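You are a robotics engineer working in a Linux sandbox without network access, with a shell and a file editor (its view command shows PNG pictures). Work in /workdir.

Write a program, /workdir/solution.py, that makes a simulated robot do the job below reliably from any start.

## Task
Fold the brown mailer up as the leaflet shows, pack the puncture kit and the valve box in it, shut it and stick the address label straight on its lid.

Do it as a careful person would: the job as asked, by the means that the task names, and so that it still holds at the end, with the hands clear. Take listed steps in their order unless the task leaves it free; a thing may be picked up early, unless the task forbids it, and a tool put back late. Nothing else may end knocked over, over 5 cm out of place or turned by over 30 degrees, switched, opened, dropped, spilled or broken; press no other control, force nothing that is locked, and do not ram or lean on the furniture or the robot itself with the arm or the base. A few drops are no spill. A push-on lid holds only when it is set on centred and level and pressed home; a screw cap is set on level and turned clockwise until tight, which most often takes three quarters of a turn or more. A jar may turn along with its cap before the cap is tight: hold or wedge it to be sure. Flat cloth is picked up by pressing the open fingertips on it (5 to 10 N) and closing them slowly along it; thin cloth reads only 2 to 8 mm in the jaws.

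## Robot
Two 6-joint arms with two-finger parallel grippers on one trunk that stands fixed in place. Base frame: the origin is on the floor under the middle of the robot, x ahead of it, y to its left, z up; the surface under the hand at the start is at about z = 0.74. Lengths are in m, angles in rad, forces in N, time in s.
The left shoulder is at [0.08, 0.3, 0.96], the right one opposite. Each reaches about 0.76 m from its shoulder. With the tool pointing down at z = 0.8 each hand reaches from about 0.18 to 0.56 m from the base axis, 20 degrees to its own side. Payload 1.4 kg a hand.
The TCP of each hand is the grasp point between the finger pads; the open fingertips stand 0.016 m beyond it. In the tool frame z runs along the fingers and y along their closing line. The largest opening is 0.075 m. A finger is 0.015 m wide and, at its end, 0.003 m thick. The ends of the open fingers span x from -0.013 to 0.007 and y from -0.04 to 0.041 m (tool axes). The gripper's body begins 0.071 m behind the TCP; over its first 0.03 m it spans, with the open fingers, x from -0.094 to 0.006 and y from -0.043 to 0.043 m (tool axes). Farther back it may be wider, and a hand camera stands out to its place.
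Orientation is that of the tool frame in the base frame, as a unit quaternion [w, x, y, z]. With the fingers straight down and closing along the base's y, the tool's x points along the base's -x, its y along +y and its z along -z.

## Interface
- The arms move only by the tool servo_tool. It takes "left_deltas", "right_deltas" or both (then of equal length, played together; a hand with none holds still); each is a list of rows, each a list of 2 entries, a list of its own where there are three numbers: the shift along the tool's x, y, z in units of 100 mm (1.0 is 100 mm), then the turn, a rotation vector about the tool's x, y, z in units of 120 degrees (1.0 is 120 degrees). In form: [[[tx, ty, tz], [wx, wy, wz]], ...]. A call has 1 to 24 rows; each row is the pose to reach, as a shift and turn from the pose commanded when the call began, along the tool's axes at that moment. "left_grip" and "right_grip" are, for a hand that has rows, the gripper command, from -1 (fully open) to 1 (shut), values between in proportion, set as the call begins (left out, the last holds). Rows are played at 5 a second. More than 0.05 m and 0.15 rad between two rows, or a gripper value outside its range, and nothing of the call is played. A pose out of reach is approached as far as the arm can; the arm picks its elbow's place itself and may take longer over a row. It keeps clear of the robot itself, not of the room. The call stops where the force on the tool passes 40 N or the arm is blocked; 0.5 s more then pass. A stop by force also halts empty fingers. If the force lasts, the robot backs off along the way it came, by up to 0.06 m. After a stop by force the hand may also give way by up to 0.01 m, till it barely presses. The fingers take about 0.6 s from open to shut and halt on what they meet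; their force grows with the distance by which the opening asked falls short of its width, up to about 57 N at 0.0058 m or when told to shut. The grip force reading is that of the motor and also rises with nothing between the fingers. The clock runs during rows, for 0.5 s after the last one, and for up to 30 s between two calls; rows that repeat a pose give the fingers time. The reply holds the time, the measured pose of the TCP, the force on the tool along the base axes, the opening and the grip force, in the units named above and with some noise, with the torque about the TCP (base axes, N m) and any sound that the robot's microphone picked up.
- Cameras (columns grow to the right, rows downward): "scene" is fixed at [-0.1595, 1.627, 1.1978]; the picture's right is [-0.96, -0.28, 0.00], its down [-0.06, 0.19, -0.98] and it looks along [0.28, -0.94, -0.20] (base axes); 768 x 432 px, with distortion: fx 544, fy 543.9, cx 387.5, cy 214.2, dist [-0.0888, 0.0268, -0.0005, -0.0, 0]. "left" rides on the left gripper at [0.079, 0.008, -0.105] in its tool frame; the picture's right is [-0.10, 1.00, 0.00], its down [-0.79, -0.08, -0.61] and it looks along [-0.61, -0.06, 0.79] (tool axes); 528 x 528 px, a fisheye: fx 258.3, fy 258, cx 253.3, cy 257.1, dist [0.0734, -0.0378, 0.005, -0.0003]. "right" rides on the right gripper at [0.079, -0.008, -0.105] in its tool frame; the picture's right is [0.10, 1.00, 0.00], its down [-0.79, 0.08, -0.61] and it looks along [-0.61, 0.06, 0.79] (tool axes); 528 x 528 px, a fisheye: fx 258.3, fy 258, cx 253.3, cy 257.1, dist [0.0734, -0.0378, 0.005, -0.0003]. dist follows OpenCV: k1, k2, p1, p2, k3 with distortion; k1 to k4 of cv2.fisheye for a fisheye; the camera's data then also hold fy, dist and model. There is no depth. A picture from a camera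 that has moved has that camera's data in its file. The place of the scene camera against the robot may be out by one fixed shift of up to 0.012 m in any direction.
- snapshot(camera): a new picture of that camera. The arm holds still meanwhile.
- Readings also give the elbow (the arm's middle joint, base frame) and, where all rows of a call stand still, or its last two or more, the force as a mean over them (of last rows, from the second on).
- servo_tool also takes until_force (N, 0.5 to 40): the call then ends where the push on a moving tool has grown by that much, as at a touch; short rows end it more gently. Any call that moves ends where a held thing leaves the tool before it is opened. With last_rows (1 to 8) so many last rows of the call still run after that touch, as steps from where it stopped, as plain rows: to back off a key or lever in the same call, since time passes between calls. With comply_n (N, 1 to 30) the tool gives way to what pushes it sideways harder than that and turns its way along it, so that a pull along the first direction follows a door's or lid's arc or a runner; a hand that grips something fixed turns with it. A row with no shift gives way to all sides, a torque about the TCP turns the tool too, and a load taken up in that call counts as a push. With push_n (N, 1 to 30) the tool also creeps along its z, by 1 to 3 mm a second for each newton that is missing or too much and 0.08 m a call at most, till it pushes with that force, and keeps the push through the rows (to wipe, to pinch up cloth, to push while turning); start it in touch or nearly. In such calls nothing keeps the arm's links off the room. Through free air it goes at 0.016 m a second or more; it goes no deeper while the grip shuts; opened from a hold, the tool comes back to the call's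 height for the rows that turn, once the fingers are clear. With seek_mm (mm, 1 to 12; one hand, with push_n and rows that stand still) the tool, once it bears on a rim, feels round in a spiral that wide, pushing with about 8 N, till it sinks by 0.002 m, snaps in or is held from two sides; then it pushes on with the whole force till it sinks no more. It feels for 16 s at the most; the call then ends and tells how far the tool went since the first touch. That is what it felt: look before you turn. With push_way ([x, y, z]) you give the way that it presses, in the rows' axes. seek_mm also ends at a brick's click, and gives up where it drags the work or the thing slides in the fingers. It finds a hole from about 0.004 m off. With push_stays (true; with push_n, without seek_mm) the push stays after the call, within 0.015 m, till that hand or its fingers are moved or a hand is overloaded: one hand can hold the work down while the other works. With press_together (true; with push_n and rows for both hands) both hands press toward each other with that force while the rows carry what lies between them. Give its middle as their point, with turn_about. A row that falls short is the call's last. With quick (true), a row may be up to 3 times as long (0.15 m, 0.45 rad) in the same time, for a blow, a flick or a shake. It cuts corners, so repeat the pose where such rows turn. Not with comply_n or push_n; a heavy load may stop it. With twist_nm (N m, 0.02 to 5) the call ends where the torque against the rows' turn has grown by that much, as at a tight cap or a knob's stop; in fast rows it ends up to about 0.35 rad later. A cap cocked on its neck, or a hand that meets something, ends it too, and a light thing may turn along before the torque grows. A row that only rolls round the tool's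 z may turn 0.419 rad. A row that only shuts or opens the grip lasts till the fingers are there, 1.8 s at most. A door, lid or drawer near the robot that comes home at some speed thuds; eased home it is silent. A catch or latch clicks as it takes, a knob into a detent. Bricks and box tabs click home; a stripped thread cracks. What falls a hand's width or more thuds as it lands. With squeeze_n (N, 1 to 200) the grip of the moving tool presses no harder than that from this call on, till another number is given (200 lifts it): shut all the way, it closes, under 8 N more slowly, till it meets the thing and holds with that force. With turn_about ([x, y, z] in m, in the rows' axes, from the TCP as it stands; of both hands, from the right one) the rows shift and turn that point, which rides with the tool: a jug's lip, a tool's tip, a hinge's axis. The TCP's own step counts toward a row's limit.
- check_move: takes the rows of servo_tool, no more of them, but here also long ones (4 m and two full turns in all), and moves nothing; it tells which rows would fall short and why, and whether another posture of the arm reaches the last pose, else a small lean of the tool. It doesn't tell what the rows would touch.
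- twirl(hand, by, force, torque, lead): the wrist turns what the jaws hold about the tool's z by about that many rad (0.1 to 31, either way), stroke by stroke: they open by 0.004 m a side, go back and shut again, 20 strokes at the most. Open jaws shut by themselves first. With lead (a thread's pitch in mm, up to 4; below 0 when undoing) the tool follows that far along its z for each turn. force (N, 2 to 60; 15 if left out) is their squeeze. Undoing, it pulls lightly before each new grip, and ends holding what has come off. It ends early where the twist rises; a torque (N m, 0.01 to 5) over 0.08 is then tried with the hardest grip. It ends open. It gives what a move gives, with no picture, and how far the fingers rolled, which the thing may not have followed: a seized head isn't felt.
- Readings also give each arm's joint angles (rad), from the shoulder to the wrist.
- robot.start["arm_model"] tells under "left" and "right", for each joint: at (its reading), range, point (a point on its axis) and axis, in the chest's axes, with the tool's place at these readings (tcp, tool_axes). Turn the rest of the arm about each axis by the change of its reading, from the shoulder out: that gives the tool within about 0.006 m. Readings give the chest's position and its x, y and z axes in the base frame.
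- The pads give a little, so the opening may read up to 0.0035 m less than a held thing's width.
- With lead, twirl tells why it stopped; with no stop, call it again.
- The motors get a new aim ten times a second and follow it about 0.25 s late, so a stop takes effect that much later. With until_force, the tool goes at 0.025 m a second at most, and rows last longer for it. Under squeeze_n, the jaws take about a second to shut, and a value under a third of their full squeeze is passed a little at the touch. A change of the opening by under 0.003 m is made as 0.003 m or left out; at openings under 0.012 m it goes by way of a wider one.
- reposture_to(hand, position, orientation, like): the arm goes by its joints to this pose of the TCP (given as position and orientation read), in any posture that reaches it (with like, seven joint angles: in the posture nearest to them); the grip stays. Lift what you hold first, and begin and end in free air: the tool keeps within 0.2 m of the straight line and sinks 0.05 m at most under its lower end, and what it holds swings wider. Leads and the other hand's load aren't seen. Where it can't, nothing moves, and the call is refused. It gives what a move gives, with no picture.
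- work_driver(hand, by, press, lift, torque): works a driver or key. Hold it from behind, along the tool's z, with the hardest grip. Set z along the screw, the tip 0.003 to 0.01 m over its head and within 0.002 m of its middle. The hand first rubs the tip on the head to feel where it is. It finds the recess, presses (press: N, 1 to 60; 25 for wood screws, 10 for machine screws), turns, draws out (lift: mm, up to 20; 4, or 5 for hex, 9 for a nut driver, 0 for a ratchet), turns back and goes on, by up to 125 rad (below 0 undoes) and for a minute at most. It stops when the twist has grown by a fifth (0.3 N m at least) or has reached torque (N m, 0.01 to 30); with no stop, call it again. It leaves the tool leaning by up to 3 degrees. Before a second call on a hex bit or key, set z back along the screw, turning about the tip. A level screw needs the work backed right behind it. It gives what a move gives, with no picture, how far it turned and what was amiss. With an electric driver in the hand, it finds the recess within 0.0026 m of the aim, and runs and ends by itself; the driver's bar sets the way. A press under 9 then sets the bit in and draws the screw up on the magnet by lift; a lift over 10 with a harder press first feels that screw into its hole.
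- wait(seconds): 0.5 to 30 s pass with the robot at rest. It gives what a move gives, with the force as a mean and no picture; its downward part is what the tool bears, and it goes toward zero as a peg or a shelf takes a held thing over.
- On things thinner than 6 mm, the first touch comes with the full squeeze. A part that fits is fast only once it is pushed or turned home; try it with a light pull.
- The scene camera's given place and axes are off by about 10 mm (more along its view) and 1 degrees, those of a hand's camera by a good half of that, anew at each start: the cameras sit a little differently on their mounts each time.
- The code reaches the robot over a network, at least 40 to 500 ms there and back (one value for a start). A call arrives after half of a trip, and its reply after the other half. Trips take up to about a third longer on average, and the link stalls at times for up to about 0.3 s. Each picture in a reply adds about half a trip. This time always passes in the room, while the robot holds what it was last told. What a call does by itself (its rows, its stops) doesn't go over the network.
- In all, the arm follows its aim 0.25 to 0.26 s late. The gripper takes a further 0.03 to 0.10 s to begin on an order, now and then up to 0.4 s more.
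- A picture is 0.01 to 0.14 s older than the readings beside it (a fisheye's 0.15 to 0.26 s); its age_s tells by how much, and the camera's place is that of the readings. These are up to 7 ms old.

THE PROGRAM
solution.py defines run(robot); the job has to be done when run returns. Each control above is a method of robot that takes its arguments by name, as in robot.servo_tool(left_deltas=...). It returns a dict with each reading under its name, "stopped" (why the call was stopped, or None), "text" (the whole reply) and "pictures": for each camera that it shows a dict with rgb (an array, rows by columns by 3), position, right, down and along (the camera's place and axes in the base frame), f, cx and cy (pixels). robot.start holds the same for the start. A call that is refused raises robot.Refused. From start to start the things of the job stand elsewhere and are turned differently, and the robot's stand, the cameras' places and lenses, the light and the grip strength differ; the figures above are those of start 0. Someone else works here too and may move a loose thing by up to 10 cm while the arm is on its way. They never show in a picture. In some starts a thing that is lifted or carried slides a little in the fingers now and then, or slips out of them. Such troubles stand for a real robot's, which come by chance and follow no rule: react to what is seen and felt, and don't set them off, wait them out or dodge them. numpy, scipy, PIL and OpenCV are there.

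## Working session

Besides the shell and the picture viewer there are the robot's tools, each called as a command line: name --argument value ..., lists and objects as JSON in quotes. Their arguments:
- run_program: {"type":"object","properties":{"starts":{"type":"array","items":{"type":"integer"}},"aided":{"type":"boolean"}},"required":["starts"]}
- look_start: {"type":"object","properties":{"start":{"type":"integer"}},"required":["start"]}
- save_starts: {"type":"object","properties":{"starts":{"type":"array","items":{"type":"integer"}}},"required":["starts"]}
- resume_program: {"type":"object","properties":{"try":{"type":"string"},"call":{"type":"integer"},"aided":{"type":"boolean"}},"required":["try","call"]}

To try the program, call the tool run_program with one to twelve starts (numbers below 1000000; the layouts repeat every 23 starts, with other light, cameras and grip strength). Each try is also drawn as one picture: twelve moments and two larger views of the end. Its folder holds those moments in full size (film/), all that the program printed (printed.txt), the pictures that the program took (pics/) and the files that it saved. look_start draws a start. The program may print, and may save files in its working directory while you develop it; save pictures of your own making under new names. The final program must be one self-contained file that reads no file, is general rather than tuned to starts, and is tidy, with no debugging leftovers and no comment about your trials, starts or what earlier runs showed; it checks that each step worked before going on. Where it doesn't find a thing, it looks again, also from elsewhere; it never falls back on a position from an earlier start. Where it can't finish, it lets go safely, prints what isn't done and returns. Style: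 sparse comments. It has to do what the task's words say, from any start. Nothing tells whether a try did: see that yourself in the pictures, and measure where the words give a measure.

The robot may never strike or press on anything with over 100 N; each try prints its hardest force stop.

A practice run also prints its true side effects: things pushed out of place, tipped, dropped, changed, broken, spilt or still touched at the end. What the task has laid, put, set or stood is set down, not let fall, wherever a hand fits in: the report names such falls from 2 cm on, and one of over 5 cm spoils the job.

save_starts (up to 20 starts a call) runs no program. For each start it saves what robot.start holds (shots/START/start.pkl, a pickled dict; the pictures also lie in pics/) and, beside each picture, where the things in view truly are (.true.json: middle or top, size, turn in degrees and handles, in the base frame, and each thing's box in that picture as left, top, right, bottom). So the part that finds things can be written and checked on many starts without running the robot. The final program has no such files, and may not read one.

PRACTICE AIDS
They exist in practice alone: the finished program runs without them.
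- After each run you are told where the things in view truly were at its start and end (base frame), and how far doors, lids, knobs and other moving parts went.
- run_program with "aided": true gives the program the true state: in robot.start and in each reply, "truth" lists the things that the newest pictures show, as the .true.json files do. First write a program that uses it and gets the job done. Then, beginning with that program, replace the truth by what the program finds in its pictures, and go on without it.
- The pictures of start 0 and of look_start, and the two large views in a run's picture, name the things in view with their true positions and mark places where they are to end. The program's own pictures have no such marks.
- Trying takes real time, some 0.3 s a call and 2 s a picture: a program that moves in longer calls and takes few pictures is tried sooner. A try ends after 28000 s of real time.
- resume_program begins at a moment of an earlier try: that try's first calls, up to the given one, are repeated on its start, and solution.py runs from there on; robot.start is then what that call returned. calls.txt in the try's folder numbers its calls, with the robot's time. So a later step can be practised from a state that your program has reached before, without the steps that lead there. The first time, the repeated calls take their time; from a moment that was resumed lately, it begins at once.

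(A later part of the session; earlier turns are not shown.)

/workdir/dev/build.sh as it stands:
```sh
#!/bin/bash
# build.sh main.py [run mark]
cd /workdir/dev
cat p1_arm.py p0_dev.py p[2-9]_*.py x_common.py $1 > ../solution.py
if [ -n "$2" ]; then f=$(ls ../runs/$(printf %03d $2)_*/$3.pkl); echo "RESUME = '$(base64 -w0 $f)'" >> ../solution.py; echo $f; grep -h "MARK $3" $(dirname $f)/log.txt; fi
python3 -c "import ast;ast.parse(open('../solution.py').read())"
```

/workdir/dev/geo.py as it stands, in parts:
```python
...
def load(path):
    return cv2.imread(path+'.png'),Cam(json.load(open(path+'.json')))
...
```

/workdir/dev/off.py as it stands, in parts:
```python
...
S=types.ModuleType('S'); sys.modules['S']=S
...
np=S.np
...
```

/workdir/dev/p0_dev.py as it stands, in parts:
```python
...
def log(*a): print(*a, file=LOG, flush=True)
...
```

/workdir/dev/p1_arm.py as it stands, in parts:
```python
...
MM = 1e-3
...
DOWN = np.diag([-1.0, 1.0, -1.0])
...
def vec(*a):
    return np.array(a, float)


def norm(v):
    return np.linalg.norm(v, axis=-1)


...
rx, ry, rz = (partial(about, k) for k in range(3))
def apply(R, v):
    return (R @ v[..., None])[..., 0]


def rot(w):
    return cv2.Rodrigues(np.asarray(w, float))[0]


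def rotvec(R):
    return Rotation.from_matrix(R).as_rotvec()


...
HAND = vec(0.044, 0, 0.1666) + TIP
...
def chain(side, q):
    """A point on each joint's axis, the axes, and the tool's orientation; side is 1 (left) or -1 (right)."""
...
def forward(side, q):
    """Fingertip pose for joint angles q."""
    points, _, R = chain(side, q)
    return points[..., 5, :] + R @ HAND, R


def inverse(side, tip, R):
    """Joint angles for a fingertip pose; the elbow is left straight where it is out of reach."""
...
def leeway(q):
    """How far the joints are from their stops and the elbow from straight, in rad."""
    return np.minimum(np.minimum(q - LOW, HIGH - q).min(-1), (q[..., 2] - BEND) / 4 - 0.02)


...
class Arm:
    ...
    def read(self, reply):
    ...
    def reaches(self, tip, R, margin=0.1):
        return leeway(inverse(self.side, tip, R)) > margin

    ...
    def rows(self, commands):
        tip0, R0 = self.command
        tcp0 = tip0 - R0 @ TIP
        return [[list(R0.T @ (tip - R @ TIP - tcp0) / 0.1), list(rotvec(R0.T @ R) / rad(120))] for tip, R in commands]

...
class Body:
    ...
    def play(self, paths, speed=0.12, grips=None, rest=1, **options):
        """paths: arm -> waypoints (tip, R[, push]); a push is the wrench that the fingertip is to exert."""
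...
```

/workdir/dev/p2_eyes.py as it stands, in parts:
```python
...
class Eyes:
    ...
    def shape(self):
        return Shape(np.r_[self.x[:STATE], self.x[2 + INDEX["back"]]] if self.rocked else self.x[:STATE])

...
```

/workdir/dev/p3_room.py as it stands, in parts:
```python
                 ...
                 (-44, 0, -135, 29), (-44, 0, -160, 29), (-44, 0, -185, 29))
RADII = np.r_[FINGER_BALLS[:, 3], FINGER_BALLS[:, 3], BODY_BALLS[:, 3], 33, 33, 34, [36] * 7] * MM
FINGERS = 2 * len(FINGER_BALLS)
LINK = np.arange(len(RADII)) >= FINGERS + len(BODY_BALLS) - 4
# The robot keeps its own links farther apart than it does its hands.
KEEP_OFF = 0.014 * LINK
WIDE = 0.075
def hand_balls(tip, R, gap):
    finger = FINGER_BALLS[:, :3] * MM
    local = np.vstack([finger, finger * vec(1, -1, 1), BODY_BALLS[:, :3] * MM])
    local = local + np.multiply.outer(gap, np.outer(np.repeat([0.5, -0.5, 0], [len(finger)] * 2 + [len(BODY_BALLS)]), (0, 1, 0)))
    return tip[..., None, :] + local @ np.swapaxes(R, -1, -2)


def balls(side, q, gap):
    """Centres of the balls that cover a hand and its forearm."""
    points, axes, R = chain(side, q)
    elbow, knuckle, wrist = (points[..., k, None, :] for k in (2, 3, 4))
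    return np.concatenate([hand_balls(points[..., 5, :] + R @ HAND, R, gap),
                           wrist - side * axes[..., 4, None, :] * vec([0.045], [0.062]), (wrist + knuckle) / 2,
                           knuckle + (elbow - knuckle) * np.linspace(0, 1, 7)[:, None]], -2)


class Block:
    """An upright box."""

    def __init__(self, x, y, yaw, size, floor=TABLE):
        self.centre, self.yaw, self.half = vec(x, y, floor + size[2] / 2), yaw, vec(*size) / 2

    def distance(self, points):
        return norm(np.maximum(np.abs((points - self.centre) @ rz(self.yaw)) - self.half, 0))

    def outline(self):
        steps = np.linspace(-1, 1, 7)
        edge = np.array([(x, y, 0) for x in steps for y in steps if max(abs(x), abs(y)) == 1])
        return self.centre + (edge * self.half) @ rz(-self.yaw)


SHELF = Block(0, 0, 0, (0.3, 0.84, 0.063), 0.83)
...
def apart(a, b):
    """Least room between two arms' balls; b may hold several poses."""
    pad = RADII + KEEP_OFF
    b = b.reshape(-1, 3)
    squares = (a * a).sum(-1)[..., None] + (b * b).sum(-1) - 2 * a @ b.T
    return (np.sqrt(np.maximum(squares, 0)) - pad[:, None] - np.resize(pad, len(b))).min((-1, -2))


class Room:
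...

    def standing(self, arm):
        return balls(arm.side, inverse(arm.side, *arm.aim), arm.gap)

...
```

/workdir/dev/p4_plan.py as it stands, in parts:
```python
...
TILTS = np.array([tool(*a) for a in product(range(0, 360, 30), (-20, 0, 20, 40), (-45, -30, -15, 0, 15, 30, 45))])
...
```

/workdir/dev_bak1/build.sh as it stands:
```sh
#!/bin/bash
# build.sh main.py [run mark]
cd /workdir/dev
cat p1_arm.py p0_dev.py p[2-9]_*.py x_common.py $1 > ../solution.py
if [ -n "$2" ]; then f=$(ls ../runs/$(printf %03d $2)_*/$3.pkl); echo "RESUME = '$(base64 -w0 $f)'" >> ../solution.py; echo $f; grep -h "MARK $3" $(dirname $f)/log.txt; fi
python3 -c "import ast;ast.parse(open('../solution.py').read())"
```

```bash
cd /workdir/dev; cat ../runs/040*/log.txt | cut -c1-220 | tail -52
```

```text
PLAN front_ear_l 17.6 left -60/-20/-15 -60/-20/0 -60/0/0 -30/20/0 -30/40/0 -30/40/0 -30/40/0 -30/40/0 seat [45.  0.  3.] (60, 0, 45)
   route [0, 24, 1] cost 0.18 tight [13.9  5.9]
117 r [44.6  1.1 14.5] e [-0.4  1.1  1.5] F [0. 0. 2.] g 0.0/41  
118 snap right 
  fit 119 off [-4.9  3.8] 1.3 {}
119 r [44.5  1.4 15.3] e [-0.5  1.4  2.3] F [-3. -3.  2.] g 0.0/41  
120 r [44.6  1.7 13.2] e [-0.4  1.7  0.2] F [-1. -3.  1.] g 0.0/42  
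121 r [43.3  3.1  8.5] e [-1.7  3.1  5.5] F [ 1. -0. 12.] g 0.0/41  mailer=(384, -22, 741, -40, 0)
   route [0, 15, 1] cost 1.42 tight [127.1  10.4]
122 l [-148.1  -61.9  156.5] e [-32.5  27.  130.8] F [-1.  1.  1.] g 0.0/44 w[-17.5 -43.9  43.1] 
123 l [-113.9  -90.2  100.6] e [ 1.7 -1.2 75. ] F [-2.  1.  0.] g 0.0/44 w[ -6.  -20.9  17.2] 
   !! None ['left hand out of reach, approached as far as the arm can: row 7 (row 7: the arm would meet the other arm; short by 0.013 m and 0.087 rad)']
SNAG out of reach
time_s: 253.7
left_position: [0.2334, -0.0342, 0.8573]
left_orientation: [-0.002, 0.712, 0.702, -0.018]
left_force: [-1.0, 2.3, 0.1]
left_torque: [-0.01, 0.02, 0.06]
left_finger_gap: 0.0
left_grasp_force: 44.0
left_joint angles: [1.127, 0.62, 0.0, 1.499, 1.014, 1.536, -0.457]
left_elbow: [0.134, 0.1431, 1.1751]
left hand out of reach, approached as far as the arm can: row 7 (row 7: the arm would meet the other arm; short by 0.013 m and 0.087 rad)
right_position: [0.4221, -0.0566, 0.752]
right_orientation: [-0.083, -0.137, 0.917, 0.366]
right_force: [1.1, -1.3, 11.9]
right_torque: [0.04, 0.09, -0.01]
right_finger_gap: 0.0
right_grasp_force: 41.6
right_joint angles: [0.325, 1.126, 0.0, 1.23, 0.833, 0.803, 0.009]
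right_elbow: [0.305, -0.2179, 1.0738]
left joints allow a turn about the tool's z of: [1.571, 0.0]
chest position: [-0.0002, -0.0001, 0.96]
chest axes: [[1.0, 0.0, 0.0001], [0.0, 1.0, 0.0], [-0.0001, 0.0, 1.0]]
left [1. 0. 0.] left hand would fall short: row 2, 3, 4, 5, 6, 7, 8, 9, 10, 11, 12, 13, 14, 15, 16, 17, 18, 19, 20, 21, 22, 23 (row 2: the arm would meet the other arm; short by 0.007 m and 0.0 rad; no clear posture 
left [-1. -0. -0.] left hand would fall short: row 13, 14, 15, 16, 17, 18, 19, 20, 21, 22, 23 (row 13: the arm would meet the robot's body; short by 0.003 m and 0.0 rad; no clear posture reaches the last pose from here)
left [0. 1. 0.] every row is in reach
left [-0. -1. -0.] left hand would fall short: row 1, 2, 3, 4, 5, 6, 7, 8, 9, 10, 11, 12, 13, 14, 15, 16, 17, 18, 19, 20, 21, 22, 23 (row 1: the arm would meet the other arm; short by 0.004 m and 0.0 rad; no clear postu
left [0. 0. 1.] every row is in reach
left [-0. -0. -1.] every row is in reach
right [1. 0. 0.] right hand would fall short: row 14, 15, 16, 17, 18, 19, 20, 21, 22, 23 (row 14: the arm can't take that pose from this posture; short by 0.004 m and 0.0 rad; no clear posture reaches the last pose fr
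right [-1. -0. -0.] every row is in reach
right [0. 1. 0.] right hand would fall short: row 1, 2, 3, 4, 5, 6, 7, 8, 9, 10, 11, 12, 13, 14, 15, 16, 17, 18, 19, 20, 21, 22, 23 (row 1: the arm would meet the other arm; short by 0.003 m and 0.0 rad; no clear post
right [-0. -1. -0.] every row is in reach
right [0. 0. 1.] every row is in reach
right [-0. -0. -1.] every row is in reach
turn [1. 0. 0.] left hand would fall short: row 3, 4, 5, 6, 7, 8, 9, 10, 11, 12, 13, 14, 15, 16, 17, 18, 19, 20, 21, 22, 23 (row 3: the arm would meet the other arm; short by 0.002 m and 0.052 rad; no clear posture r
turn [-1. -0. -0.] every row is in reach
turn [0. 1. 0.] left hand would fall short: row 4, 5, 6, 7, 8, 9, 10, 11, 12, 13, 14, 15, 16, 17, 18, 19, 20, 21, 22, 23 (row 4: the arm would meet the other arm; short by 0.002 m and 0.07 rad; no clear posture reach
turn [-0. -1. -0.] every row is in reach
turn [0. 0. 1.] left hand would fall short: row 23 (row 23: the arm would meet the other arm; short by 0.001 m and 0.052 rad; no clear posture reaches the last pose from here; it does with the tool turned by [0.105, 
turn [-0. -0. -1.] every row is in reach
```

```bash
cd /workdir/dev; cat > e16.py <<'E'
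def main():
    L,R=B.left,B.right
    rng=np.random.default_rng(2); out=[]
    B.play({L:[(vec(0.27,0.34,0.95),DOWN)],R:[(vec(0.27,-0.34,0.95),DOWN)]},grips={L:1,R:1})
    t=np.linspace(0,1,41)
    def sample(arm):
        while True:
            Rt=rz(rng.uniform(0,6.3))@TILTS[rng.integers(len(TILTS))]; p=vec(rng.uniform(.2,.52),arm.side*rng.uniform(-.2,.12),rng.uniform(.76,.92))
            if not arm.reaches(p,Rt,0.12): continue
            p0,R0=arm.command; w=rotvec(R0.T@Rt)
            ps,Rs=p0+t[:,None]*(p-p0),np.array([R0@rot(k*w) for k in t])
            q=inverse(arm.side,ps,Rs)
            c=balls(arm.side,q,0.0)
            if leeway(q).min()>0.1 and (SHELF.distance(c)-RADII).min()>0.025: return ps,Rs,c,q
    def full(side,q,c):
        pts=chain(side,q)[0]; return np.concatenate([c,pts[...,2,None,:]+(pts[...,1,None,:]-pts[...,2,None,:])*np.linspace(0,1,7)[1:,None]],-2)
    pad=np.r_[RADII+KEEP_OFF,[0.05]*6]; link=np.r_[LINK,[True]*6]
    Ls=[sample(L) for _ in range(300)]; Rs=[sample(R) for _ in range(300)]
    quota={}
    while len(out)<600:
        a,b=Ls[rng.integers(300)],Rs[rng.integers(300)]
        if apart(b[2],a[2][0]).min()<0.08: continue
        d=norm(full(1,a[3],a[2])[:,:,None]-full(-1,b[3][-1],b[2][-1]))-pad[:,None]-pad
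        m=d.min((1,2)); end=np.argmax(m<-0.02) if (m<-0.02).any() else 40
        if m[end]>0.03 or end<22: continue
        k=np.argmax(m<0.035); i,j=np.unravel_index(d[k].argmin(),d[k].shape)
        kind=(np.searchsorted([42,45,47,49,55],i,"right"),np.searchsorted([42,45,47,49,55],j,"right"))
        if quota.get(kind,0)>=40+len(out)//8: continue
        quota[kind]=quota.get(kind,0)+1
        idx=np.arange(end-21,end+1)
        r=B.robot.check_move(left_deltas=L.rows([L.command]+[(a[0][k],a[1][k]) for k in idx]),right_deltas=R.rows([(b[0][-1],b[1][-1])]*23))
        out.append((a[3][idx],b[3][-1],r['text']))
    log(quota)
    pickle.dump(out,open('probe.pkl','wb'))
E
./build.sh e16.py
```

```text
(no output)
```

run_program --starts '[13]' --aided true

```text
start 13: the program ran to its end; ended at 59 s after 601 calls; force stops 0; side effects: none; picture: runs/041_start13/film.png
truly, at the start (base frame, m): brown mailer middle [0.39, -0.017, 0.741], turned -42.0 degrees; puncture kit middle [0.247, 0.293, 0.748], turned 168.0 degrees; brown mailer inside top [0.393, -0.014, 0.743], turned -42.0 degrees; valve box middle [0.396, 0.38, 0.748], turned 95.0 degrees; address label middle [0.316, -0.325, 0.815], turned -114.0 degrees; brown mailer front wall middle [0.331, -0.083, 0.741], turned to 0.0 degrees (shut 90.0, open 0.0); brown mailer right front ear middle [0.412, -0.154, 0.741], turned to -0.0 degrees (shut 90.0, open 0.0); brown mailer left front ear middle [0.252, -0.012, 0.741], turned to -0.0 degrees (shut 90.0, open 0.0); brown mailer left back ear middle [0.368, 0.12, 0.741], turned to 0.0 degrees (shut 90.0, open 0.0); brown mailer left lid wing middle [0.44, 0.177, 0.741], turned to 0.0 degrees (shut 90.0, open 0.0); brown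 mailer left inner wall middle [0.261, 0.097, 0.741], turned to 0.0 degrees (shut 90.0, open 0.0); brown mailer right outer wall middle [0.473, -0.091, 0.741], turned to 0.0 degrees (shut 90.0, open 0.0); brown mailer left wall top middle [0.284, 0.077, 0.741], turned to 0.0 degrees (shut 90.0, open 0.0); brown mailer left outer wall middle [0.307, 0.057, 0.741], turned to 0.0 degrees (shut 90.0, open 0.0); brown mailer right wall top middle [0.496, -0.111, 0.741], turned to 0.0 degrees (shut 90.0, open 0.0); label feeder middle [0.34, -0.335, 0.777], turned -114.0 degrees
truly, at the end (base frame, m): brown mailer middle [0.39, -0.017, 0.741], turned -42.0 degrees; puncture kit middle [0.247, 0.293, 0.748], turned 168.0 degrees; brown mailer inside top [0.393, -0.014, 0.743], turned -42.0 degrees; valve box middle [0.396, 0.38, 0.748], turned 95.0 degrees; address label middle [0.316, -0.325, 0.815], turned -114.0 degrees; label feeder middle [0.34, -0.335, 0.777], turned -114.0 degrees; brown mailer left lid wing middle [0.44, 0.177, 0.741], turned to 0.0 degrees (shut 90.0, open 0.0); brown mailer right front ear middle [0.412, -0.154, 0.741], turned to -0.0 degrees (shut 90.0, open 0.0); brown mailer left back ear middle [0.368, 0.12, 0.741], turned to 0.0 degrees (shut 90.0, open 0.0); brown mailer left inner wall middle [0.261, 0.097, 0.741], turned to 0.0 degrees (shut 90.0, open 0.0); brown mailer left wall top middle [0.284, 0.077, 0.741], turned to 0.0 degrees (shut 90.0, open 0.0); brown mailer front wall middle [0.331, -0.083, 0.741], turned to 0.0 degrees (shut 90.0, open 0.0); brown mailer left outer wall middle [0.307, 0.057, 0.741], turned to 0.0 degrees (shut 90.0, open 0.0); brown mailer right outer wall middle [0.473, -0.091, 0.741], turned to 0.0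 degrees (shut 90.0, open 0.0); brown mailer right wall top middle [0.496, -0.111, 0.741], turned to 0.0 degrees (shut 90.0, open 0.0); brown mailer right inner wall middle [0.519, -0.131, 0.741], turned to 0.0 degrees (shut 90.0, open 0.0)
truly, parts that move: brown mailer front wall turns from 90 (shut) to 0 (open) degrees: 0 at the start, 0 to 0 on the way, 0 at the end; brown mailer right front ear turns from 90 (shut) to 0 (open) degrees: -0 at the start, -0 to -0 on the way, -0 at the end; brown mailer left front ear turns from 90 (shut) to 0 (open) degrees: -0 at the start, -0 to -0 on the way, -0 at the end; brown mailer left back ear turns from 90 (shut) to 0 (open) degrees: 0 at the start, 0 to 0 on the way, 0 at the end; brown mailer left lid wing turns from 90 (shut) to 0 (open) degrees: 0 at the start, 0 to 0 on the way, 0 at the end; brown mailer left inner wall turns from 90 (shut) to 0 (open) degrees: 0 at the start, 0 to 0 on the way, 0 at the end; brown mailer right outer wall turns from 90 (shut) to 0 (open) degrees: 0 at the start, 0 to 0 on the way, 0 at the end; brown mailer left wall top turns from 90 (shut) to 0 (open) degrees: 0 at the start, 0 to 0 on the way, 0 at the end
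```

```bash
cd /workdir/dev; cat > /workdir/tmp/t3.py <<'E'
exec(open('/workdir/dev/off.py').read())
import re,collections
D=pickle.load(open(glob.glob('/workdir/runs/041*/probe.pkl')[0],'rb'))
names=['finger']*26+['body']*12+['cam']*4+['cyl']*3+['motor']*2+['j4']*2+['fore']*6+['upper']*6
def allb(side,q):
    pts=S.chain(side,q)[0]
    return np.vstack([S.balls(side,q,0.),pts[2]+(pts[1]-pts[2])*np.linspace(0,1,7)[1:,None]])
RAD=np.r_[S.RADII,[0.036]*6]
data=[]; cnt=collections.Counter()
for qs,qr,t in D:
    m=re.match(r"left hand would fall short: row [\d, ]* \(row (\d+): (.*?); short by ([\d.]+) m and ([\d.]+)",t)
    if 'every row' in t: q=qs[-1]; why='free'
    elif m and 'right hand' not in t and int(m.group(1))>2:
        why=m.group(2); k=int(m.group(1))-2
        tcp=lambda q:(lambda p,R:p-R@S.TIP)(*S.forward(1,q))
        f=min(1.3,float(m.group(3))/S.norm(tcp(qs[k])-tcp(qs[k-1]))); q=qs[k]+f*(qs[k-1]-qs[k])
    else: cnt[t[:40]]+=1; continue
    cnt[why]+=1
    a,b=allb(1,q),allb(-1,qr)
    data.append((why,S.norm(a[:,None]-b[None])-RAD[:,None]-RAD,q,qr))
print(cnt)
res={}
for why,d,*_ in data:
    i,j=np.unravel_index(d.argmin(),d.shape); res.setdefault((why[-9:],*sorted((names[i],names[j]))),[]).append(d.min()*1e3)
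for k in sorted(res,key=lambda k:k[1:]+k[:1]):
    v=np.sort(res[k]).round().astype(int); print(k,len(v),v[:6] if k[0]=='free' else np.percentile(v,[0,10,25,50,75,90,100]))
pickle.dump(data,open('col.pkl','wb'))
E
python3 /workdir/tmp/t3.py
```

```text
Counter({'the arm would meet the other arm': 449, 'free': 150, 'left hand would fall short: row 2, 3, 4,': 1})
('free', 'body', 'body') 12 [-22 -21 -21 -19  -5   2]
('other arm', 'body', 'body') 54 [-20.   11.2  23.5  41.   49.5  62.1  93. ]
('free', 'body', 'cam') 15 [-15 -12  -9  -9  -8  -8]
('other arm', 'body', 'cam') 11 [ 2.   5.  16.5 29.  44.  54.  68. ]
('free', 'body', 'cyl') 2 [14 29]
('other arm', 'body', 'cyl') 44 [-6.  24.7 38.8 47.5 57.  65.4 73. ]
('free', 'body', 'finger') 14 [-22 -21 -21 -20 -20 -18]
('other arm', 'body', 'finger') 94 [-20.   -6.7   6.2  21.   38.8  50.   65. ]
('free', 'body', 'fore') 4 [17 27 33 38]
('other arm', 'body', 'fore') 31 [ 4.  16.  20.5 31.  54.5 78.  95. ]
('free', 'body', 'j4') 5 [15 31 45 51 51]
('other arm', 'body', 'j4') 83 [ 5. 15. 19. 28. 46. 63. 66.]
('free', 'body', 'motor') 6 [-5  0  2 18 26 38]
('other arm', 'body', 'motor') 20 [-5.  13.2 17.5 26.  44.  49.7 57. ]
('free', 'body', 'upper') 2 [ 5 20]
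('other arm', 'body', 'upper') 4 [35.  39.5 46.2 52.5 55.2 55.7 56. ]
('free', 'cam', 'cam') 3 [0 4 7]
('other arm', 'cam', 'cam') 1 [73. 73. 73. 73. 73. 73. 73.]
('free', 'cam', 'cyl') 12 [-2  1  4  4  6  7]
('other arm', 'cam', 'cyl') 9 [13.  23.4 29.  32.  50.  57.6 60. ]
('free', 'cam', 'finger') 17 [-14 -13 -10  -8  -7  -7]
('other arm', 'cam', 'finger') 11 [-12.   -9.   -5.5  24.   35.5  53.   61. ]
('free', 'cam', 'fore') 3 [ 8 15 26]
('other arm', 'cam', 'fore') 2 [42. 44. 47. 52. 57. 60. 62.]
('free', 'cam', 'j4') 12 [ 2  3  7  8 12 13]
('other arm', 'cam', 'j4') 8 [24.  26.8 29.5 38.  47.2 49.5 53. ]
('free', 'cam', 'motor') 7 [ 8 18 27 48 53 57]
('other arm', 'cam', 'upper') 1 [73. 73. 73. 73. 73. 73. 73.]
('free', 'cyl', 'finger') 1 [33]
('other arm', 'cyl', 'finger') 15 [-4.  -0.2  7.  12.  31.5 54.4 62. ]
('other arm', 'cyl', 'j4') 7 [36.  36.6 40.5 46.  50.  56.6 62. ]
('free', 'finger', 'finger') 9 [-20 -14 -12 -10  -7  11]
('other arm', 'finger', 'finger') 2 [-17.  -13.8  -9.   -1.    7.   11.8  15. ]
('free', 'finger', 'fore') 2 [ 8 30]
('other arm', 'finger', 'fore') 4 [ 9.   9.3  9.8 12.5 27.  48.6 63. ]
('free', 'finger', 'j4') 2 [14 20]
('other arm', 'finger', 'j4') 19 [13.  18.6 20.  25.  30.  47.6 68. ]
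('free', 'finger', 'motor') 5 [-10  20  22  23  35]
('other arm', 'finger', 'motor') 10 [-1.   0.8  5.2  9.  13.5 18.7 34. ]
('free', 'fore', 'j4') 13 [ 2  5  6  7  8 13]
('other arm', 'fore', 'j4') 7 [36.  42.6 51.  62.  67.5 74.8 82. ]
('other arm', 'j4', 'j4') 6 [27.  32.5 39.2 47.  53.2 57.  60. ]
('free', 'j4', 'motor') 4 [ 6  7 21 50]
('other arm', 'j4', 'motor') 6 [11.  20.5 30.  37.5 52.5 55.  55. ]
```

```bash
cd /workdir/dev; cat > /workdir/tmp/t5.py <<'E'
exec(open('/workdir/dev/off.py').read())
import re,itertools
data=pickle.load(open('col.pkl','rb'))
stop=np.array([d[0]!='free' for d in data]); QL=np.array([d[2] for d in data]); QR=np.array([d[3] for d in data])
dm=np.array([d[1].min() for d in data])
def frames(side,q):
    p,ax,R=S.chain(side,q); Z=S.rz(-side*q[...,0])
    return dict(hand=(p[:,5]+R@S.HAND,R),A=(p[:,4],Z@S.ry(q[:,1]+q[:,2]+q[:,3])),
      B=(p[:,4],Z@S.ry(q[:,1]+q[:,2]+q[:,3])@S.rx(-side*(q[:,4]-np.pi/2))),fore=(p[:,3],Z@S.ry(q[:,1]+q[:,2]-S.BEND)),upper=(p[:,2],Z@S.ry(q[:,1])))
FL,FR=frames(1,QL),frames(-1,QR)
BL,BR=S.balls(1,QL,0.),S.balls(-1,QR,0.); RAD=S.RADII.copy()-0.01*(~S.LINK)
todo=stop&(dm>0.03); print(todo.sum())
def dist(P,B): return np.array([(S.norm(p[:,None]-b[None])-RAD).min(1) for p,b in zip(P,B)])
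for it in range(4):
  best=[]
  for name in FL:
    g=np.arange(-0.16,0.161,0.02); G=np.array(list(itertools.product(g,g,g)))+(np.array([-0.04,0,-0.1]) if name=='hand' else 0)
    for mirror in (1,-1):
        PL=FL[name][0][:,None]+G@np.swapaxes(FL[name][1],1,2); PR=FR[name][0][:,None]+(G*[1,mirror,1])@np.swapaxes(FR[name][1],1,2)
        d=np.minimum(dist(PL,BR),dist(PR,BL)); r=np.sort(d,0)[3]
        n=((d[todo]<r+0.012).sum(0)); k=n.argmax(); best.append((n[k],name,mirror,G[k],r[k],d[:,k]))
  best.sort(key=lambda b:-b[0])
  for b in best[:4]: print(b[0],b[1:3],b[3]*1e3,b[4]*1e3)
  b=best[0]; todo&=~(b[5]<b[4]+0.012); print('left',todo.sum()); break
E
time python3 /workdir/tmp/t5.py
```

```text
232
34 ('A', -1) [-120.  -60.  -60.] -17.005672067782516
32 ('B', -1) [-140.  -20.  -20.] -18.644897074428993
32 ('fore', 1) [-100.  100.   80.] -20.37391688787879
30 ('fore', -1) [-140. -140.   80.] -21.61700379076295
left 198
real	1m42.029s
user	1m38.658s
sys	0m3.460s
```

```bash
cd /workdir/dev; cat > /workdir/tmp/t6.py <<'E'
exec(open('/workdir/dev/off.py').read())
data=pickle.load(open('col.pkl','rb'))
stop=np.array([d[0]!='free' for d in data]); QL=np.array([d[2] for d in data]); QR=np.array([d[3] for d in data])
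def pts(side,q):
    p,ax,R=S.chain(side,q); tip=p[:,5]+R@S.HAND; T=lambda *v: tip+R@(np.array(v)*1e-3)
    return dict(elbow=p[:,2],midfore=(p[:,2]+p[:,3])/2,knuckle=p[:,3],mid4=(p[:,3]+p[:,4])/2,wrist=p[:,4],motor=p[:,4]-side*ax[:,4]*0.053,flange=T(-44,0,-130),body=T(-44,0,-100),tcp=T(0,0,-16))
a,b=pts(1,QL),pts(-1,QR)
for k in a:
    for l in b:
        v=S.norm(a[k]-b[l])*1e3
        if v.min()<190: print(k,l,'free',np.sort(v[~stop])[:5].round().astype(int),'stop',np.sort(v[stop])[:60:5].round().astype(int))
E
python3 /workdir/tmp/t6.py
```

```text
elbow knuckle free [111 128 135 137 156] stop [130 215 237 254 264 276 281 288 293 299 301 306]
elbow mid4 free [127 145 150 156 161] stop [147 215 247 261 275 289 295 301 304 310 313 318]
elbow wrist free [150 164 168 172 181] stop [166 207 260 279 288 300 307 311 318 322 327 331]
elbow motor free [185 205 207 212 213] stop [208 258 296 301 312 325 331 337 341 349 352 354]
elbow flange free [168 169 188 204 206] stop [194 215 285 301 314 323 328 336 340 346 348 351]
elbow body free [158 178 208 212 222] stop [214 240 299 310 324 334 344 348 351 357 365 366]
elbow tcp free [184 242 244 265 288] stop [274 324 347 362 371 379 391 399 408 416 420 425]
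midfore midfore free [165 169 177 180 181] stop [204 233 244 247 254 260 263 267 268 269 271 273]
midfore knuckle free [81 81 84 86 86] stop [ 91 152 167 173 176 186 191 194 197 206 211 214]
midfore mid4 free [ 98 101 105 107 108] stop [ 94 146 169 177 186 191 199 203 206 210 216 220]
midfore wrist free [120 123 126 127 131] stop [111 150 165 185 194 206 212 215 217 223 225 229]
midfore motor free [161 162 163 166 169] stop [150 196 205 221 233 240 244 246 251 254 255 257]
midfore flange free [114 139 147 147 150] stop [122 150 186 201 207 224 230 233 239 241 245 247]
midfore body free [100 132 150 154 154] stop [127 162 194 206 221 231 240 249 251 255 257 263]
midfore tcp free [145 159 167 206 207] stop [179 228 249 260 274 284 296 309 312 315 324 326]
knuckle elbow free [143 148 154 160 166] stop [133 159 168 185 196 201 205 208 217 221 226 230]
knuckle midfore free [ 85  85  94 104 114] stop [127 143 150 162 168 173 175 178 180 182 186 187]
knuckle knuckle free [ 94 112 112 114 117] stop [ 95 118 130 135 141 143 146 149 151 154 155 156]
knuckle mid4 free [111 112 119 121 125] stop [104 135 138 141 143 144 149 151 152 154 156 158]
knuckle wrist free [114 123 131 132 136] stop [102 132 138 141 143 144 146 147 148 149 153 157]
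knuckle motor free [ 93 107 138 145 146] stop [116 151 163 172 179 184 185 189 190 191 194 196]
knuckle flange free [113 117 119 125 125] stop [105 121 133 135 139 142 144 149 152 156 158 160]
knuckle body free [105 112 115 119 124] stop [ 94 117 135 139 143 147 153 157 162 165 169 170]
knuckle tcp free [112 122 132 140 150] stop [116 167 176 192 202 208 215 219 222 228 232 234]
mid4 elbow free [160 168 175 178 179] stop [146 160 167 185 191 195 200 203 209 213 219 223]
mid4 midfore free [101 111 121 121 128] stop [123 137 144 148 154 158 161 163 164 165 168 171]
mid4 knuckle free [ 88 122 126 128 129] stop [ 85 108 122 125 127 134 135 139 141 144 146 147]
mid4 mid4 free [105 116 124 125 130] stop [101 123 131 135 138 142 143 144 145 147 149 150]
mid4 wrist free [116 125 127 128 130] stop [110 131 133 136 138 140 142 143 144 145 148 149]
mid4 motor free [ 83  95 118 124 144] stop [123 144 154 164 170 173 176 177 178 180 183 184]
mid4 flange free [113 121 124 124 125] stop [111 116 122 127 129 133 135 137 138 140 142 145]
mid4 body free [104 108 115 115 119] stop [ 99 109 116 122 127 135 139 141 143 144 149 151]
mid4 tcp free [ 89  97 107 116 123] stop [ 89 137 151 167 172 180 187 193 197 199 202 207]
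wrist elbow free [157 172 178 179 185] stop [156 165 174 184 190 194 198 200 209 212 215 226]
wrist midfore free [121 124 126 133 142] stop [112 134 137 139 141 142 148 151 155 157 160 162]
wrist knuckle free [ 97 101 116 121 137] stop [ 80 109 113 118 123 124 126 127 130 131 133 135]
wrist mid4 free [100 131 131 132 133] stop [100 119 122 126 127 130 133 134 135 137 139 140]
wrist wrist free [116 121 124 128 129] stop [107 126 128 129 131 132 134 135 136 137 139 140]
wrist motor free [ 88  97  97 121 136] stop [109 136 145 150 152 156 160 162 163 166 168 169]
wrist flange free [107 111 113 116 118] stop [ 91 109 117 121 123 125 128 129 131 133 136 138]
wrist body free [ 99 101 104 109 112] stop [ 91 100 106 112 117 121 124 127 129 131 134 137]
wrist tcp free [ 77  82  83  91 112] stop [ 73 119 131 135 146 153 159 168 169 172 175 181]
motor midfore free [146 165 169 169 174] stop [164 181 184 185 187 190 191 193 196 199 200 202]
motor knuckle free [ 76  76  80 103 112] stop [ 83 120 129 134 142 149 152 153 155 157 160 162]
motor mid4 free [ 78  95  95 105 109] stop [ 99 115 132 142 144 146 152 153 158 159 160 162]
motor wrist free [ 90  95  96 100 109] stop [ 92 126 132 138 141 144 145 148 153 157 161 162]
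motor motor free [115 125 125 137 137] stop [137 164 172 176 177 179 181 183 185 187 188 189]
motor flange free [ 80  93 102 108 116] stop [ 83 116 126 133 140 142 145 146 149 151 153 154]
motor body free [ 86  96 107 111 114] stop [ 92 106 122 127 132 136 139 142 146 148 152 153]
motor tcp free [ 65  91  94  99 101] stop [ 54 121 140 146 151 158 164 178 186 190 194 198]
flange elbow free [141 174 179 191 193] stop [163 177 187 194 202 207 211 212 223 229 236 245]
flange midfore free [116 122 126 138 143] stop [111 121 130 133 137 143 148 152 153 156 160 163]
flange knuckle free [ 90 114 116 119 122] stop [ 90 103 110 111 112 114 116 116 117 119 120 122]
flange mid4 free [111 113 113 117 126] stop [ 98 109 111 112 115 117 118 119 120 121 122 124]
flange wrist free [106 109 113 115 117] stop [ 97 103 112 116 117 118 120 121 122 124 126 127]
flange motor free [ 92  97 100 110 110] stop [100 112 119 126 131 133 138 140 141 143 145 147]
flange flange free [84 85 86 91 91] stop [ 85  98 108 112 112 115 117 119 122 123 124 125]
flange body free [68 68 81 81 83] stop [ 66  92 100 105 111 114 117 119 120 123 125 126]
flange tcp free [33 65 67 71 76] stop [ 79  90 102 108 120 128 132 138 140 144 151 154]
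body elbow free [140 182 183 191 200] stop [157 187 196 207 213 218 222 227 235 242 251 257]
body midfore free [119 124 135 136 148] stop [106 120 131 135 143 147 151 158 160 161 166 169]
body knuckle free [ 97 109 109 113 129] stop [ 92  95 100 103 105 108 109 110 111 112 113 114]
body mid4 free [100 107 110 122 125] stop [ 91  98 102 103 105 106 108 109 110 111 112 113]
body wrist free [100 101 103 113 114] stop [ 88  92  98 101 105 108 108 111 113 113 114 116]
body motor free [ 79  80  97 101 102] stop [ 80  95 110 113 118 120 122 125 126 127 128 130]
body flange free [66 78 84 85 88] stop [ 75  85  89  93  97 100 103 107 110 113 114 115]
body body free [60 61 63 65 65] stop [ 65  85  87  94  97 101 106 109 111 113 115 116]
body tcp free [15 41 44 44 58] stop [ 61  74  92 108 111 113 117 125 128 136 142 143]
tcp midfore free [144 157 158 184 185] stop [112 155 168 182 190 196 201 205 210 213 216 219]
tcp knuckle free [ 77 125 141 144 144] stop [ 68  93 105 108 114 119 122 126 130 138 141 145]
tcp mid4 free [ 69 109 111 118 119] stop [ 57  75  89  92  97 100 105 107 113 118 120 124]
tcp wrist free [ 80  83  99 105 106] stop [ 46  62  73  79  88  95  97  99 103 105 108 110]
tcp motor free [62 68 74 76 98] stop [ 44  73  85  97 100 106 109 112 116 118 121 124]
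tcp flange free [30 63 67 69 73] stop [ 38  54  67  76  82  83  85  88  90  96  98 100]
tcp body free [ 2 44 45 48 55] stop [51 57 66 68 73 75 79 84 86 92 93 98]
tcp tcp free [24 49 49 50 50] stop [ 32  54  69  72  75  85  93  97 101 105 111 112]
```

```bash
cd /workdir/dev; cat > /workdir/tmp/t7.py <<'E'
exec(open('/workdir/dev/off.py').read())
import re
from scipy.optimize import minimize
D=pickle.load(open(glob.glob('/workdir/runs/041*/probe.pkl')[0],'rb'))
QL,QR,kind,grp=[],[],[],[]
tcp=lambda q:(lambda p,R:p-R@S.TIP)(*S.forward(1,q))
for n,(qs,qr,t) in enumerate(D):
    m=re.match(r"left hand would fall short: row [\d, ]* \(row (\d+): (.*?); short by ([\d.]+) m and ([\d.]+)",t)
    if 'every row' in t: k=len(qs)+1
    elif m and 'right hand' not in t and int(m.group(1))>2:
        k=int(m.group(1))-2; f=min(1.3,float(m.group(3))/S.norm(tcp(qs[k])-tcp(qs[k-1]))); QL.append(qs[k]+f*(qs[k-1]-qs[k])); QR.append(qr); kind.append(1); grp.append(n)
    else: continue
    for j in (k-2,k-5):
        if j>=0: QL.append(qs[j]); QR.append(qr); kind.append(0); grp.append(n)
QL,QR,kind,grp=map(np.array,(QL,QR,kind,grp))
def frames(side,q):
    p,ax,R=S.chain(side,q); Z=S.rz(-side*q[...,0]); M=np.diag([1,side,1])
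    F=[(p[:,5]+R@S.HAND,R),(p[:,4],Z@S.ry(q[:,1]+q[:,2]+q[:,3])),(p[:,3],Z@S.ry(q[:,1]+q[:,2]-S.BEND)),(p[:,2],Z@S.ry(q[:,1]))]
    return np.stack([f[0] for f in F],1),np.stack([f[1]@M for f in F],1)
FL,FR=frames(1,QL),frames(-1,QR)
init=[(0,0,0,-15,10),(0,-15,0,-50,25),(0,-65,0,-80,30),(0,-20,0,-90,35),(0,-44,0,-130,40),(0,-44,0,-170,40),(0,30,0,-135,10),(0,91,0,-135,15),(0,-80,0,-105,30),
      (1,0,0,0,40),(1,-55,0,0,35),(1,55,0,0,20),(1,0,0,-37,45),(1,0,0,-74,45),(2,0,0,-50,40),(2,0,0,-100,35),(2,0,0,-150,35),(2,0,0,-200,40),(3,0,0,0,60),(3,0,0,-70,45),(3,0,0,-140,45)]
link=np.array([i[0] for i in init]); x0=np.array([i[1:] for i in init],float)
def model(x,sel,tau):
    x=x.reshape(2,-1,4)
    RL,RR=FL[1][sel][:,link],FR[1][sel][:,link]
    A=FL[0][sel][:,link]*1e3+S.apply(RL,np.broadcast_to(x[0,:,:3],RL.shape[:-1])); B=FR[0][sel][:,link]*1e3+S.apply(RR,np.broadcast_to(x[1,:,:3],RL.shape[:-1]))
    v=A[:,:,None]-B[:,None]; n=S.norm(v); d=n-x[0,:,3,None]-x[1,:,3]
    m=d.min((1,2)); w=np.exp(-(d-m[:,None,None])/tau); w/=w.sum((1,2),keepdims=True)
    return m,w,v/n[...,None],RL,RR
def loss(x,sel,tau,shared):
    xx=np.r_[x,x] if shared else x
    m,w,u,RL,RR=model(xx,sel,tau); e=np.where(kind[sel]==1,m,np.minimum(m,0))
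    L=np.sqrt(e*e+9); g=e/L; gw=w*g[:,None,None]
    gA=np.einsum('nij,nijk->nik',gw,u); gB=-np.einsum('nij,nijk->njk',gw,u)
    G=np.stack([np.c_[np.einsum('nik,nikl->il',gA,RL),-gw.sum((0,2))],np.c_[np.einsum('nik,nikl->il',gB,RR),-gw.sum((0,1))]])
    return L.sum(),(G.sum(0) if shared else G).ravel()
train=grp%5!=0
for shared in (1,0):
    x=x0.ravel().copy() if shared else np.r_[x,x]; mo=0;ve=0
    for it in range(700):
        L,g=loss(x,train,max(1,8-it/60),shared); mo=.9*mo+.1*g; ve=.99*ve+.01*g*g; x=x-(1.0 if it<500 else .3)*mo/(np.sqrt(ve/(1-.99**(it+1)))+.3)
    xx=np.r_[x,x] if shared else x
    for nm,sel in (('train',train),('test',~train)):
        m=model(xx,sel,1)[0]; k=kind[sel]
        print(shared,nm,'stop',np.percentile(m[k==1],[0,5,25,50,75,95,100]),'free',np.percentile(m[k==0],[0,1,3,5,10]))
    print(np.c_[link,np.hstack(xx.reshape(2,-1,4))].round())
E
time python3 /workdir/tmp/t7.py
```

```text
1 train stop [-11.2  -4.8  -1.7   0.1   2.3   6.6  20. ] free [-6.5 -1.2 -0.2  1.7  3.9]
1 test stop [-8.4 -6.1 -1.4  2.   5.8 12.7 15.5] free [-15.4  -1.1   1.    2.8   5.9]
[[   0.    2.   -7.  -17.    8.    2.   -7.  -17.    8.]
 [   0.   -1.  -37.  -84.    5.   -1.  -37.  -84.    5.]
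 [   0.  -91.   13.  -68.    9.  -91.   13.  -68.    9.]
 [   0.  -36.  -36.  -95.    9.  -36.  -36.  -95.    9.]
 [   0.  -55.   23. -165.   26.  -55.   23. -165.   26.]
 [   0.  -44.   -6. -163.   27.  -44.   -6. -163.   27.]
 [   0.   58.  -11. -138.   -3.   58.  -11. -138.   -3.]
 [   0.  101.    5. -133.    6.  101.    5. -133.    6.]
 [   0.  -81.  -28.  -86.   15.  -81.  -28.  -86.   15.]
 [   1.    3.  -15.  -30.   29.    3.  -15.  -30.   29.]
 [   1.  -69.   -1.    7.   33.  -69.   -1.    7.   33.]
 [   1.   41.   12.  -12.    4.   41.   12.  -12.    4.]
 [   1.  -66.   -0.  -22.   32.  -66.   -0.  -22.   32.]
 [   1.   -3.   -6.  -70.   45.   -3.   -6.  -70.   45.]
 [   2.  -13.    4.  -42.   44.  -13.    4.  -42.   44.]
 [   2.  -29.    7.  -96.   40.  -29.    7.  -96.   40.]
 [   2.  -34.  -25. -170.   24.  -34.  -25. -170.   24.]
 [   2.  -40.  -52. -205.   35.  -40.  -52. -205.   35.]
 [   3.   -5.   -7.   20.   64.   -5.   -7.   20.   64.]
 [   3.  -10.   -5.  -71.   45.  -10.   -5.  -71.   45.]
 [   3.  -13.    2. -138.   39.  -13.    2. -138.   39.]]
0 train stop [-8.6 -3.6 -1.2  0.   1.3  5.2 12.6] free [-5.9 -0.7  0.2  1.2  3.7]
0 test stop [-14.8  -8.3  -2.5   1.6   3.9  11.9  25.4] free [-8.3 -6.1 -1.3  1.7  4.6]
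[[   0.   -3.    2.  -24.   14.   -3.   -9.    9.    4.]
 [   0.   -9.  -22.  -86.   14.    1.  -60.  -64.    3.]
 [   0.  -80.   24.  -80.   16. -108.   37.  -70.    3.]
 [   0.  -48.  -18. -106.   22.  -26.  -50.  -99.    3.]
 [   0.  -86.   12. -152.   23.  -58.   34. -153.   20.]
 [   0.  -39.  -13. -150.   17.  -53.  -11. -185.   32.]
 [   0.   56.  -17. -140.  -13.   61.   -8. -157.    1.]
 [   0.   95.   -8. -134.    5.  124.   30. -127.   -7.]
 [   0.  -76.  -16.  -84.   20. -101.  -40.  -80.    3.]
 [   1.   18.  -24.  -34.   16.  -17.  -34.  -43.   13.]
 [   1.  -77.   -2.   14.   21.  -72.   -3.    3.   34.]
 [   1.   29.    6.   10.   21.   43.    6.   -1.   11.]
 [   1.  -66.   -2.  -25.   28.  -75.   -5.  -21.   30.]
 [   1.  -12.  -10.  -70.   35.   -5.   -7.  -68.   47.]
 [   2.  -14.  -39.  -27.    9.   -3.   11.  -34.   56.]
 [   2.  -15.    8.  -89.   39.  -26.   12.  -92.   48.]
 [   2.  -35.  -22. -171.   21.  -31.  -36. -159.   11.]
 [   2.  -33.  -50. -208.   32.  -46.  -63. -203.   31.]
 [   3.   -9.   -7.   20.   60.    8.   -4.    3.   64.]
 [   3.  -10.   -5.  -71.   45.  -11.   -8.  -72.   46.]
 [   3.  -13.    2. -138.   39.  -12.   -0. -142.   40.]]
real	0m46.415s
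user	0m39.276s
sys	0m7.298s
```

```bash
cd /workdir/dev; python3 - <<'E'
p='p3_room.py'; s=open(p).read()
s=s.replace("BODY_BALLS[:, 3], 33, 33, 34, [36] * 7] * MM","BODY_BALLS[:, 3], 31, 31, 30, 40, [38] * 5, 55] * MM")
s=s.replace("KEEP_OFF = 0.014 * LINK","KEEP_OFF = 0.008 * LINK")
old=s[s.index("    elbow, knuckle, wrist = (points"):s.index("class Block:")]
new='''    elbow, knuckle, wrist = (points[..., k, None, :] for k in (2, 3, 4))
    motor = wrist + side * axes[..., 4, None, :] * vec([0.04], [0.068]) + 0.1 * (knuckle - wrist)
    bow = np.cross(axes[..., 2, None, :], elbow - knuckle) * vec(0, 0.03, 0.06, 0.06, 0.06, 0.04, 0)[:, None]
    return np.concatenate([hand_balls(points[..., 5, :] + R @ HAND, R, gap), motor, (wrist + knuckle) / 2,
                           knuckle + (elbow - knuckle) * np.linspace(0, 1, 7)[:, None] + bow], -2)


'''
s=s.replace(old,new)
s=s.replace('''    def standing(self, arm):
        return balls(arm.side, inverse(arm.side, *arm.aim), arm.gap)''','''    def standing(self, arm):
        return balls(arm.side, np.array([inverse(arm.side, *pose) for pose in (arm.aim, arm.command)]), arm.gap)''')
open(p,'w').write(s)
E
./build.sh e15.py 37 back >/dev/null; cat > /workdir/tmp/t8.py <<'E'
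exec(open('/workdir/dev/off.py').read())
data=pickle.load(open('col.pkl','rb'))
names=['finger']*26+['body']*12+['cam']*4+['cyl']*3+['motor']*2+['j4']*2+['fore']*5+['elbow']
res={}; pad=S.RADII+S.KEEP_OFF
q=data[0][2]; p,ax,R=S.chain(1,q); F=S.rz(-q[0])@S.ry(q[1]+q[2]-S.BEND); print((S.balls(1,q,0.)[-7:]-p[3])@F*1e3)
for why,_,ql,qr in data:
    d=S.norm(S.balls(1,ql,0.)[:,None]-S.balls(-1,qr,0.))-pad[:,None]-pad
    i,j=np.unravel_index(d.argmin(),d.shape); res.setdefault((why[-9:],*sorted((names[i],names[j]))),[]).append(d.min()*1e3)
for k in sorted(res,key=lambda k:k[1:]+k[:1]):
    v=np.sort(res[k]).round().astype(int)
    if k[0]!='free': print(k,len(v),np.percentile(v,[0,10,50,90,100]))
E
python3 /workdir/tmp/t8.py
```

```text
[[   0.     0.     0. ]
 [  -7.6    0.   -42. ]
 [ -15.1    0.   -84.1]
 [ -15.1   -0.  -126.1]
 [ -15.1    0.  -168.2]
 [ -10.1    0.  -210.2]
 [  -0.     0.  -252.2]]
('other arm', 'body', 'body') 4 [-20.  -18.8 -13.5  -1.9   2. ]
('other arm', 'body', 'cam') 1 [-6. -6. -6. -6. -6.]
('other arm', 'body', 'cyl') 2 [-14.  -13.6 -12.  -10.4 -10. ]
('other arm', 'body', 'finger') 22 [-20.  -14.8  -5.5   7.7  10. ]
('other arm', 'body', 'fore') 5 [-9.  -6.2  2.  10.6 13. ]
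('other arm', 'body', 'j4') 28 [-7.   2.   6.5 11.  15. ]
('other arm', 'body', 'motor') 91 [-14.  -7.  -1.   6.  11.]
('other arm', 'cam', 'finger') 5 [-12.  -11.6  -8.   11.2  16. ]
('other arm', 'cam', 'j4') 1 [-14. -14. -14. -14. -14.]
('other arm', 'cam', 'motor') 23 [-33.  -30.  -18.  -12.2 -10. ]
('other arm', 'cyl', 'finger') 6 [-12.  -11.5  -6.5   0.    3. ]
('other arm', 'cyl', 'motor') 23 [-15.  -13.   -8.   -2.2  -1. ]
('other arm', 'elbow', 'motor') 14 [-8.  -1.8 20.  45.7 50. ]
('other arm', 'finger', 'finger') 1 [-17. -17. -17. -17. -17.]
('other arm', 'finger', 'fore') 3 [-4.  -3.2  0.   1.6  2. ]
('other arm', 'finger', 'j4') 8 [ 5.   7.1 10.5 13.  13. ]
('other arm', 'finger', 'motor') 47 [-6. -3.  2.  7. 14.]
('other arm', 'fore', 'j4') 1 [-3. -3. -3. -3. -3.]
('other arm', 'fore', 'motor') 63 [-31.  -17.8  -4.    6.8  44. ]
('other arm', 'j4', 'motor') 52 [-11.   -6.9   0.    6.   10. ]
('other arm', 'motor', 'motor') 49 [-16. -11.  -4.   5.   8.]
```

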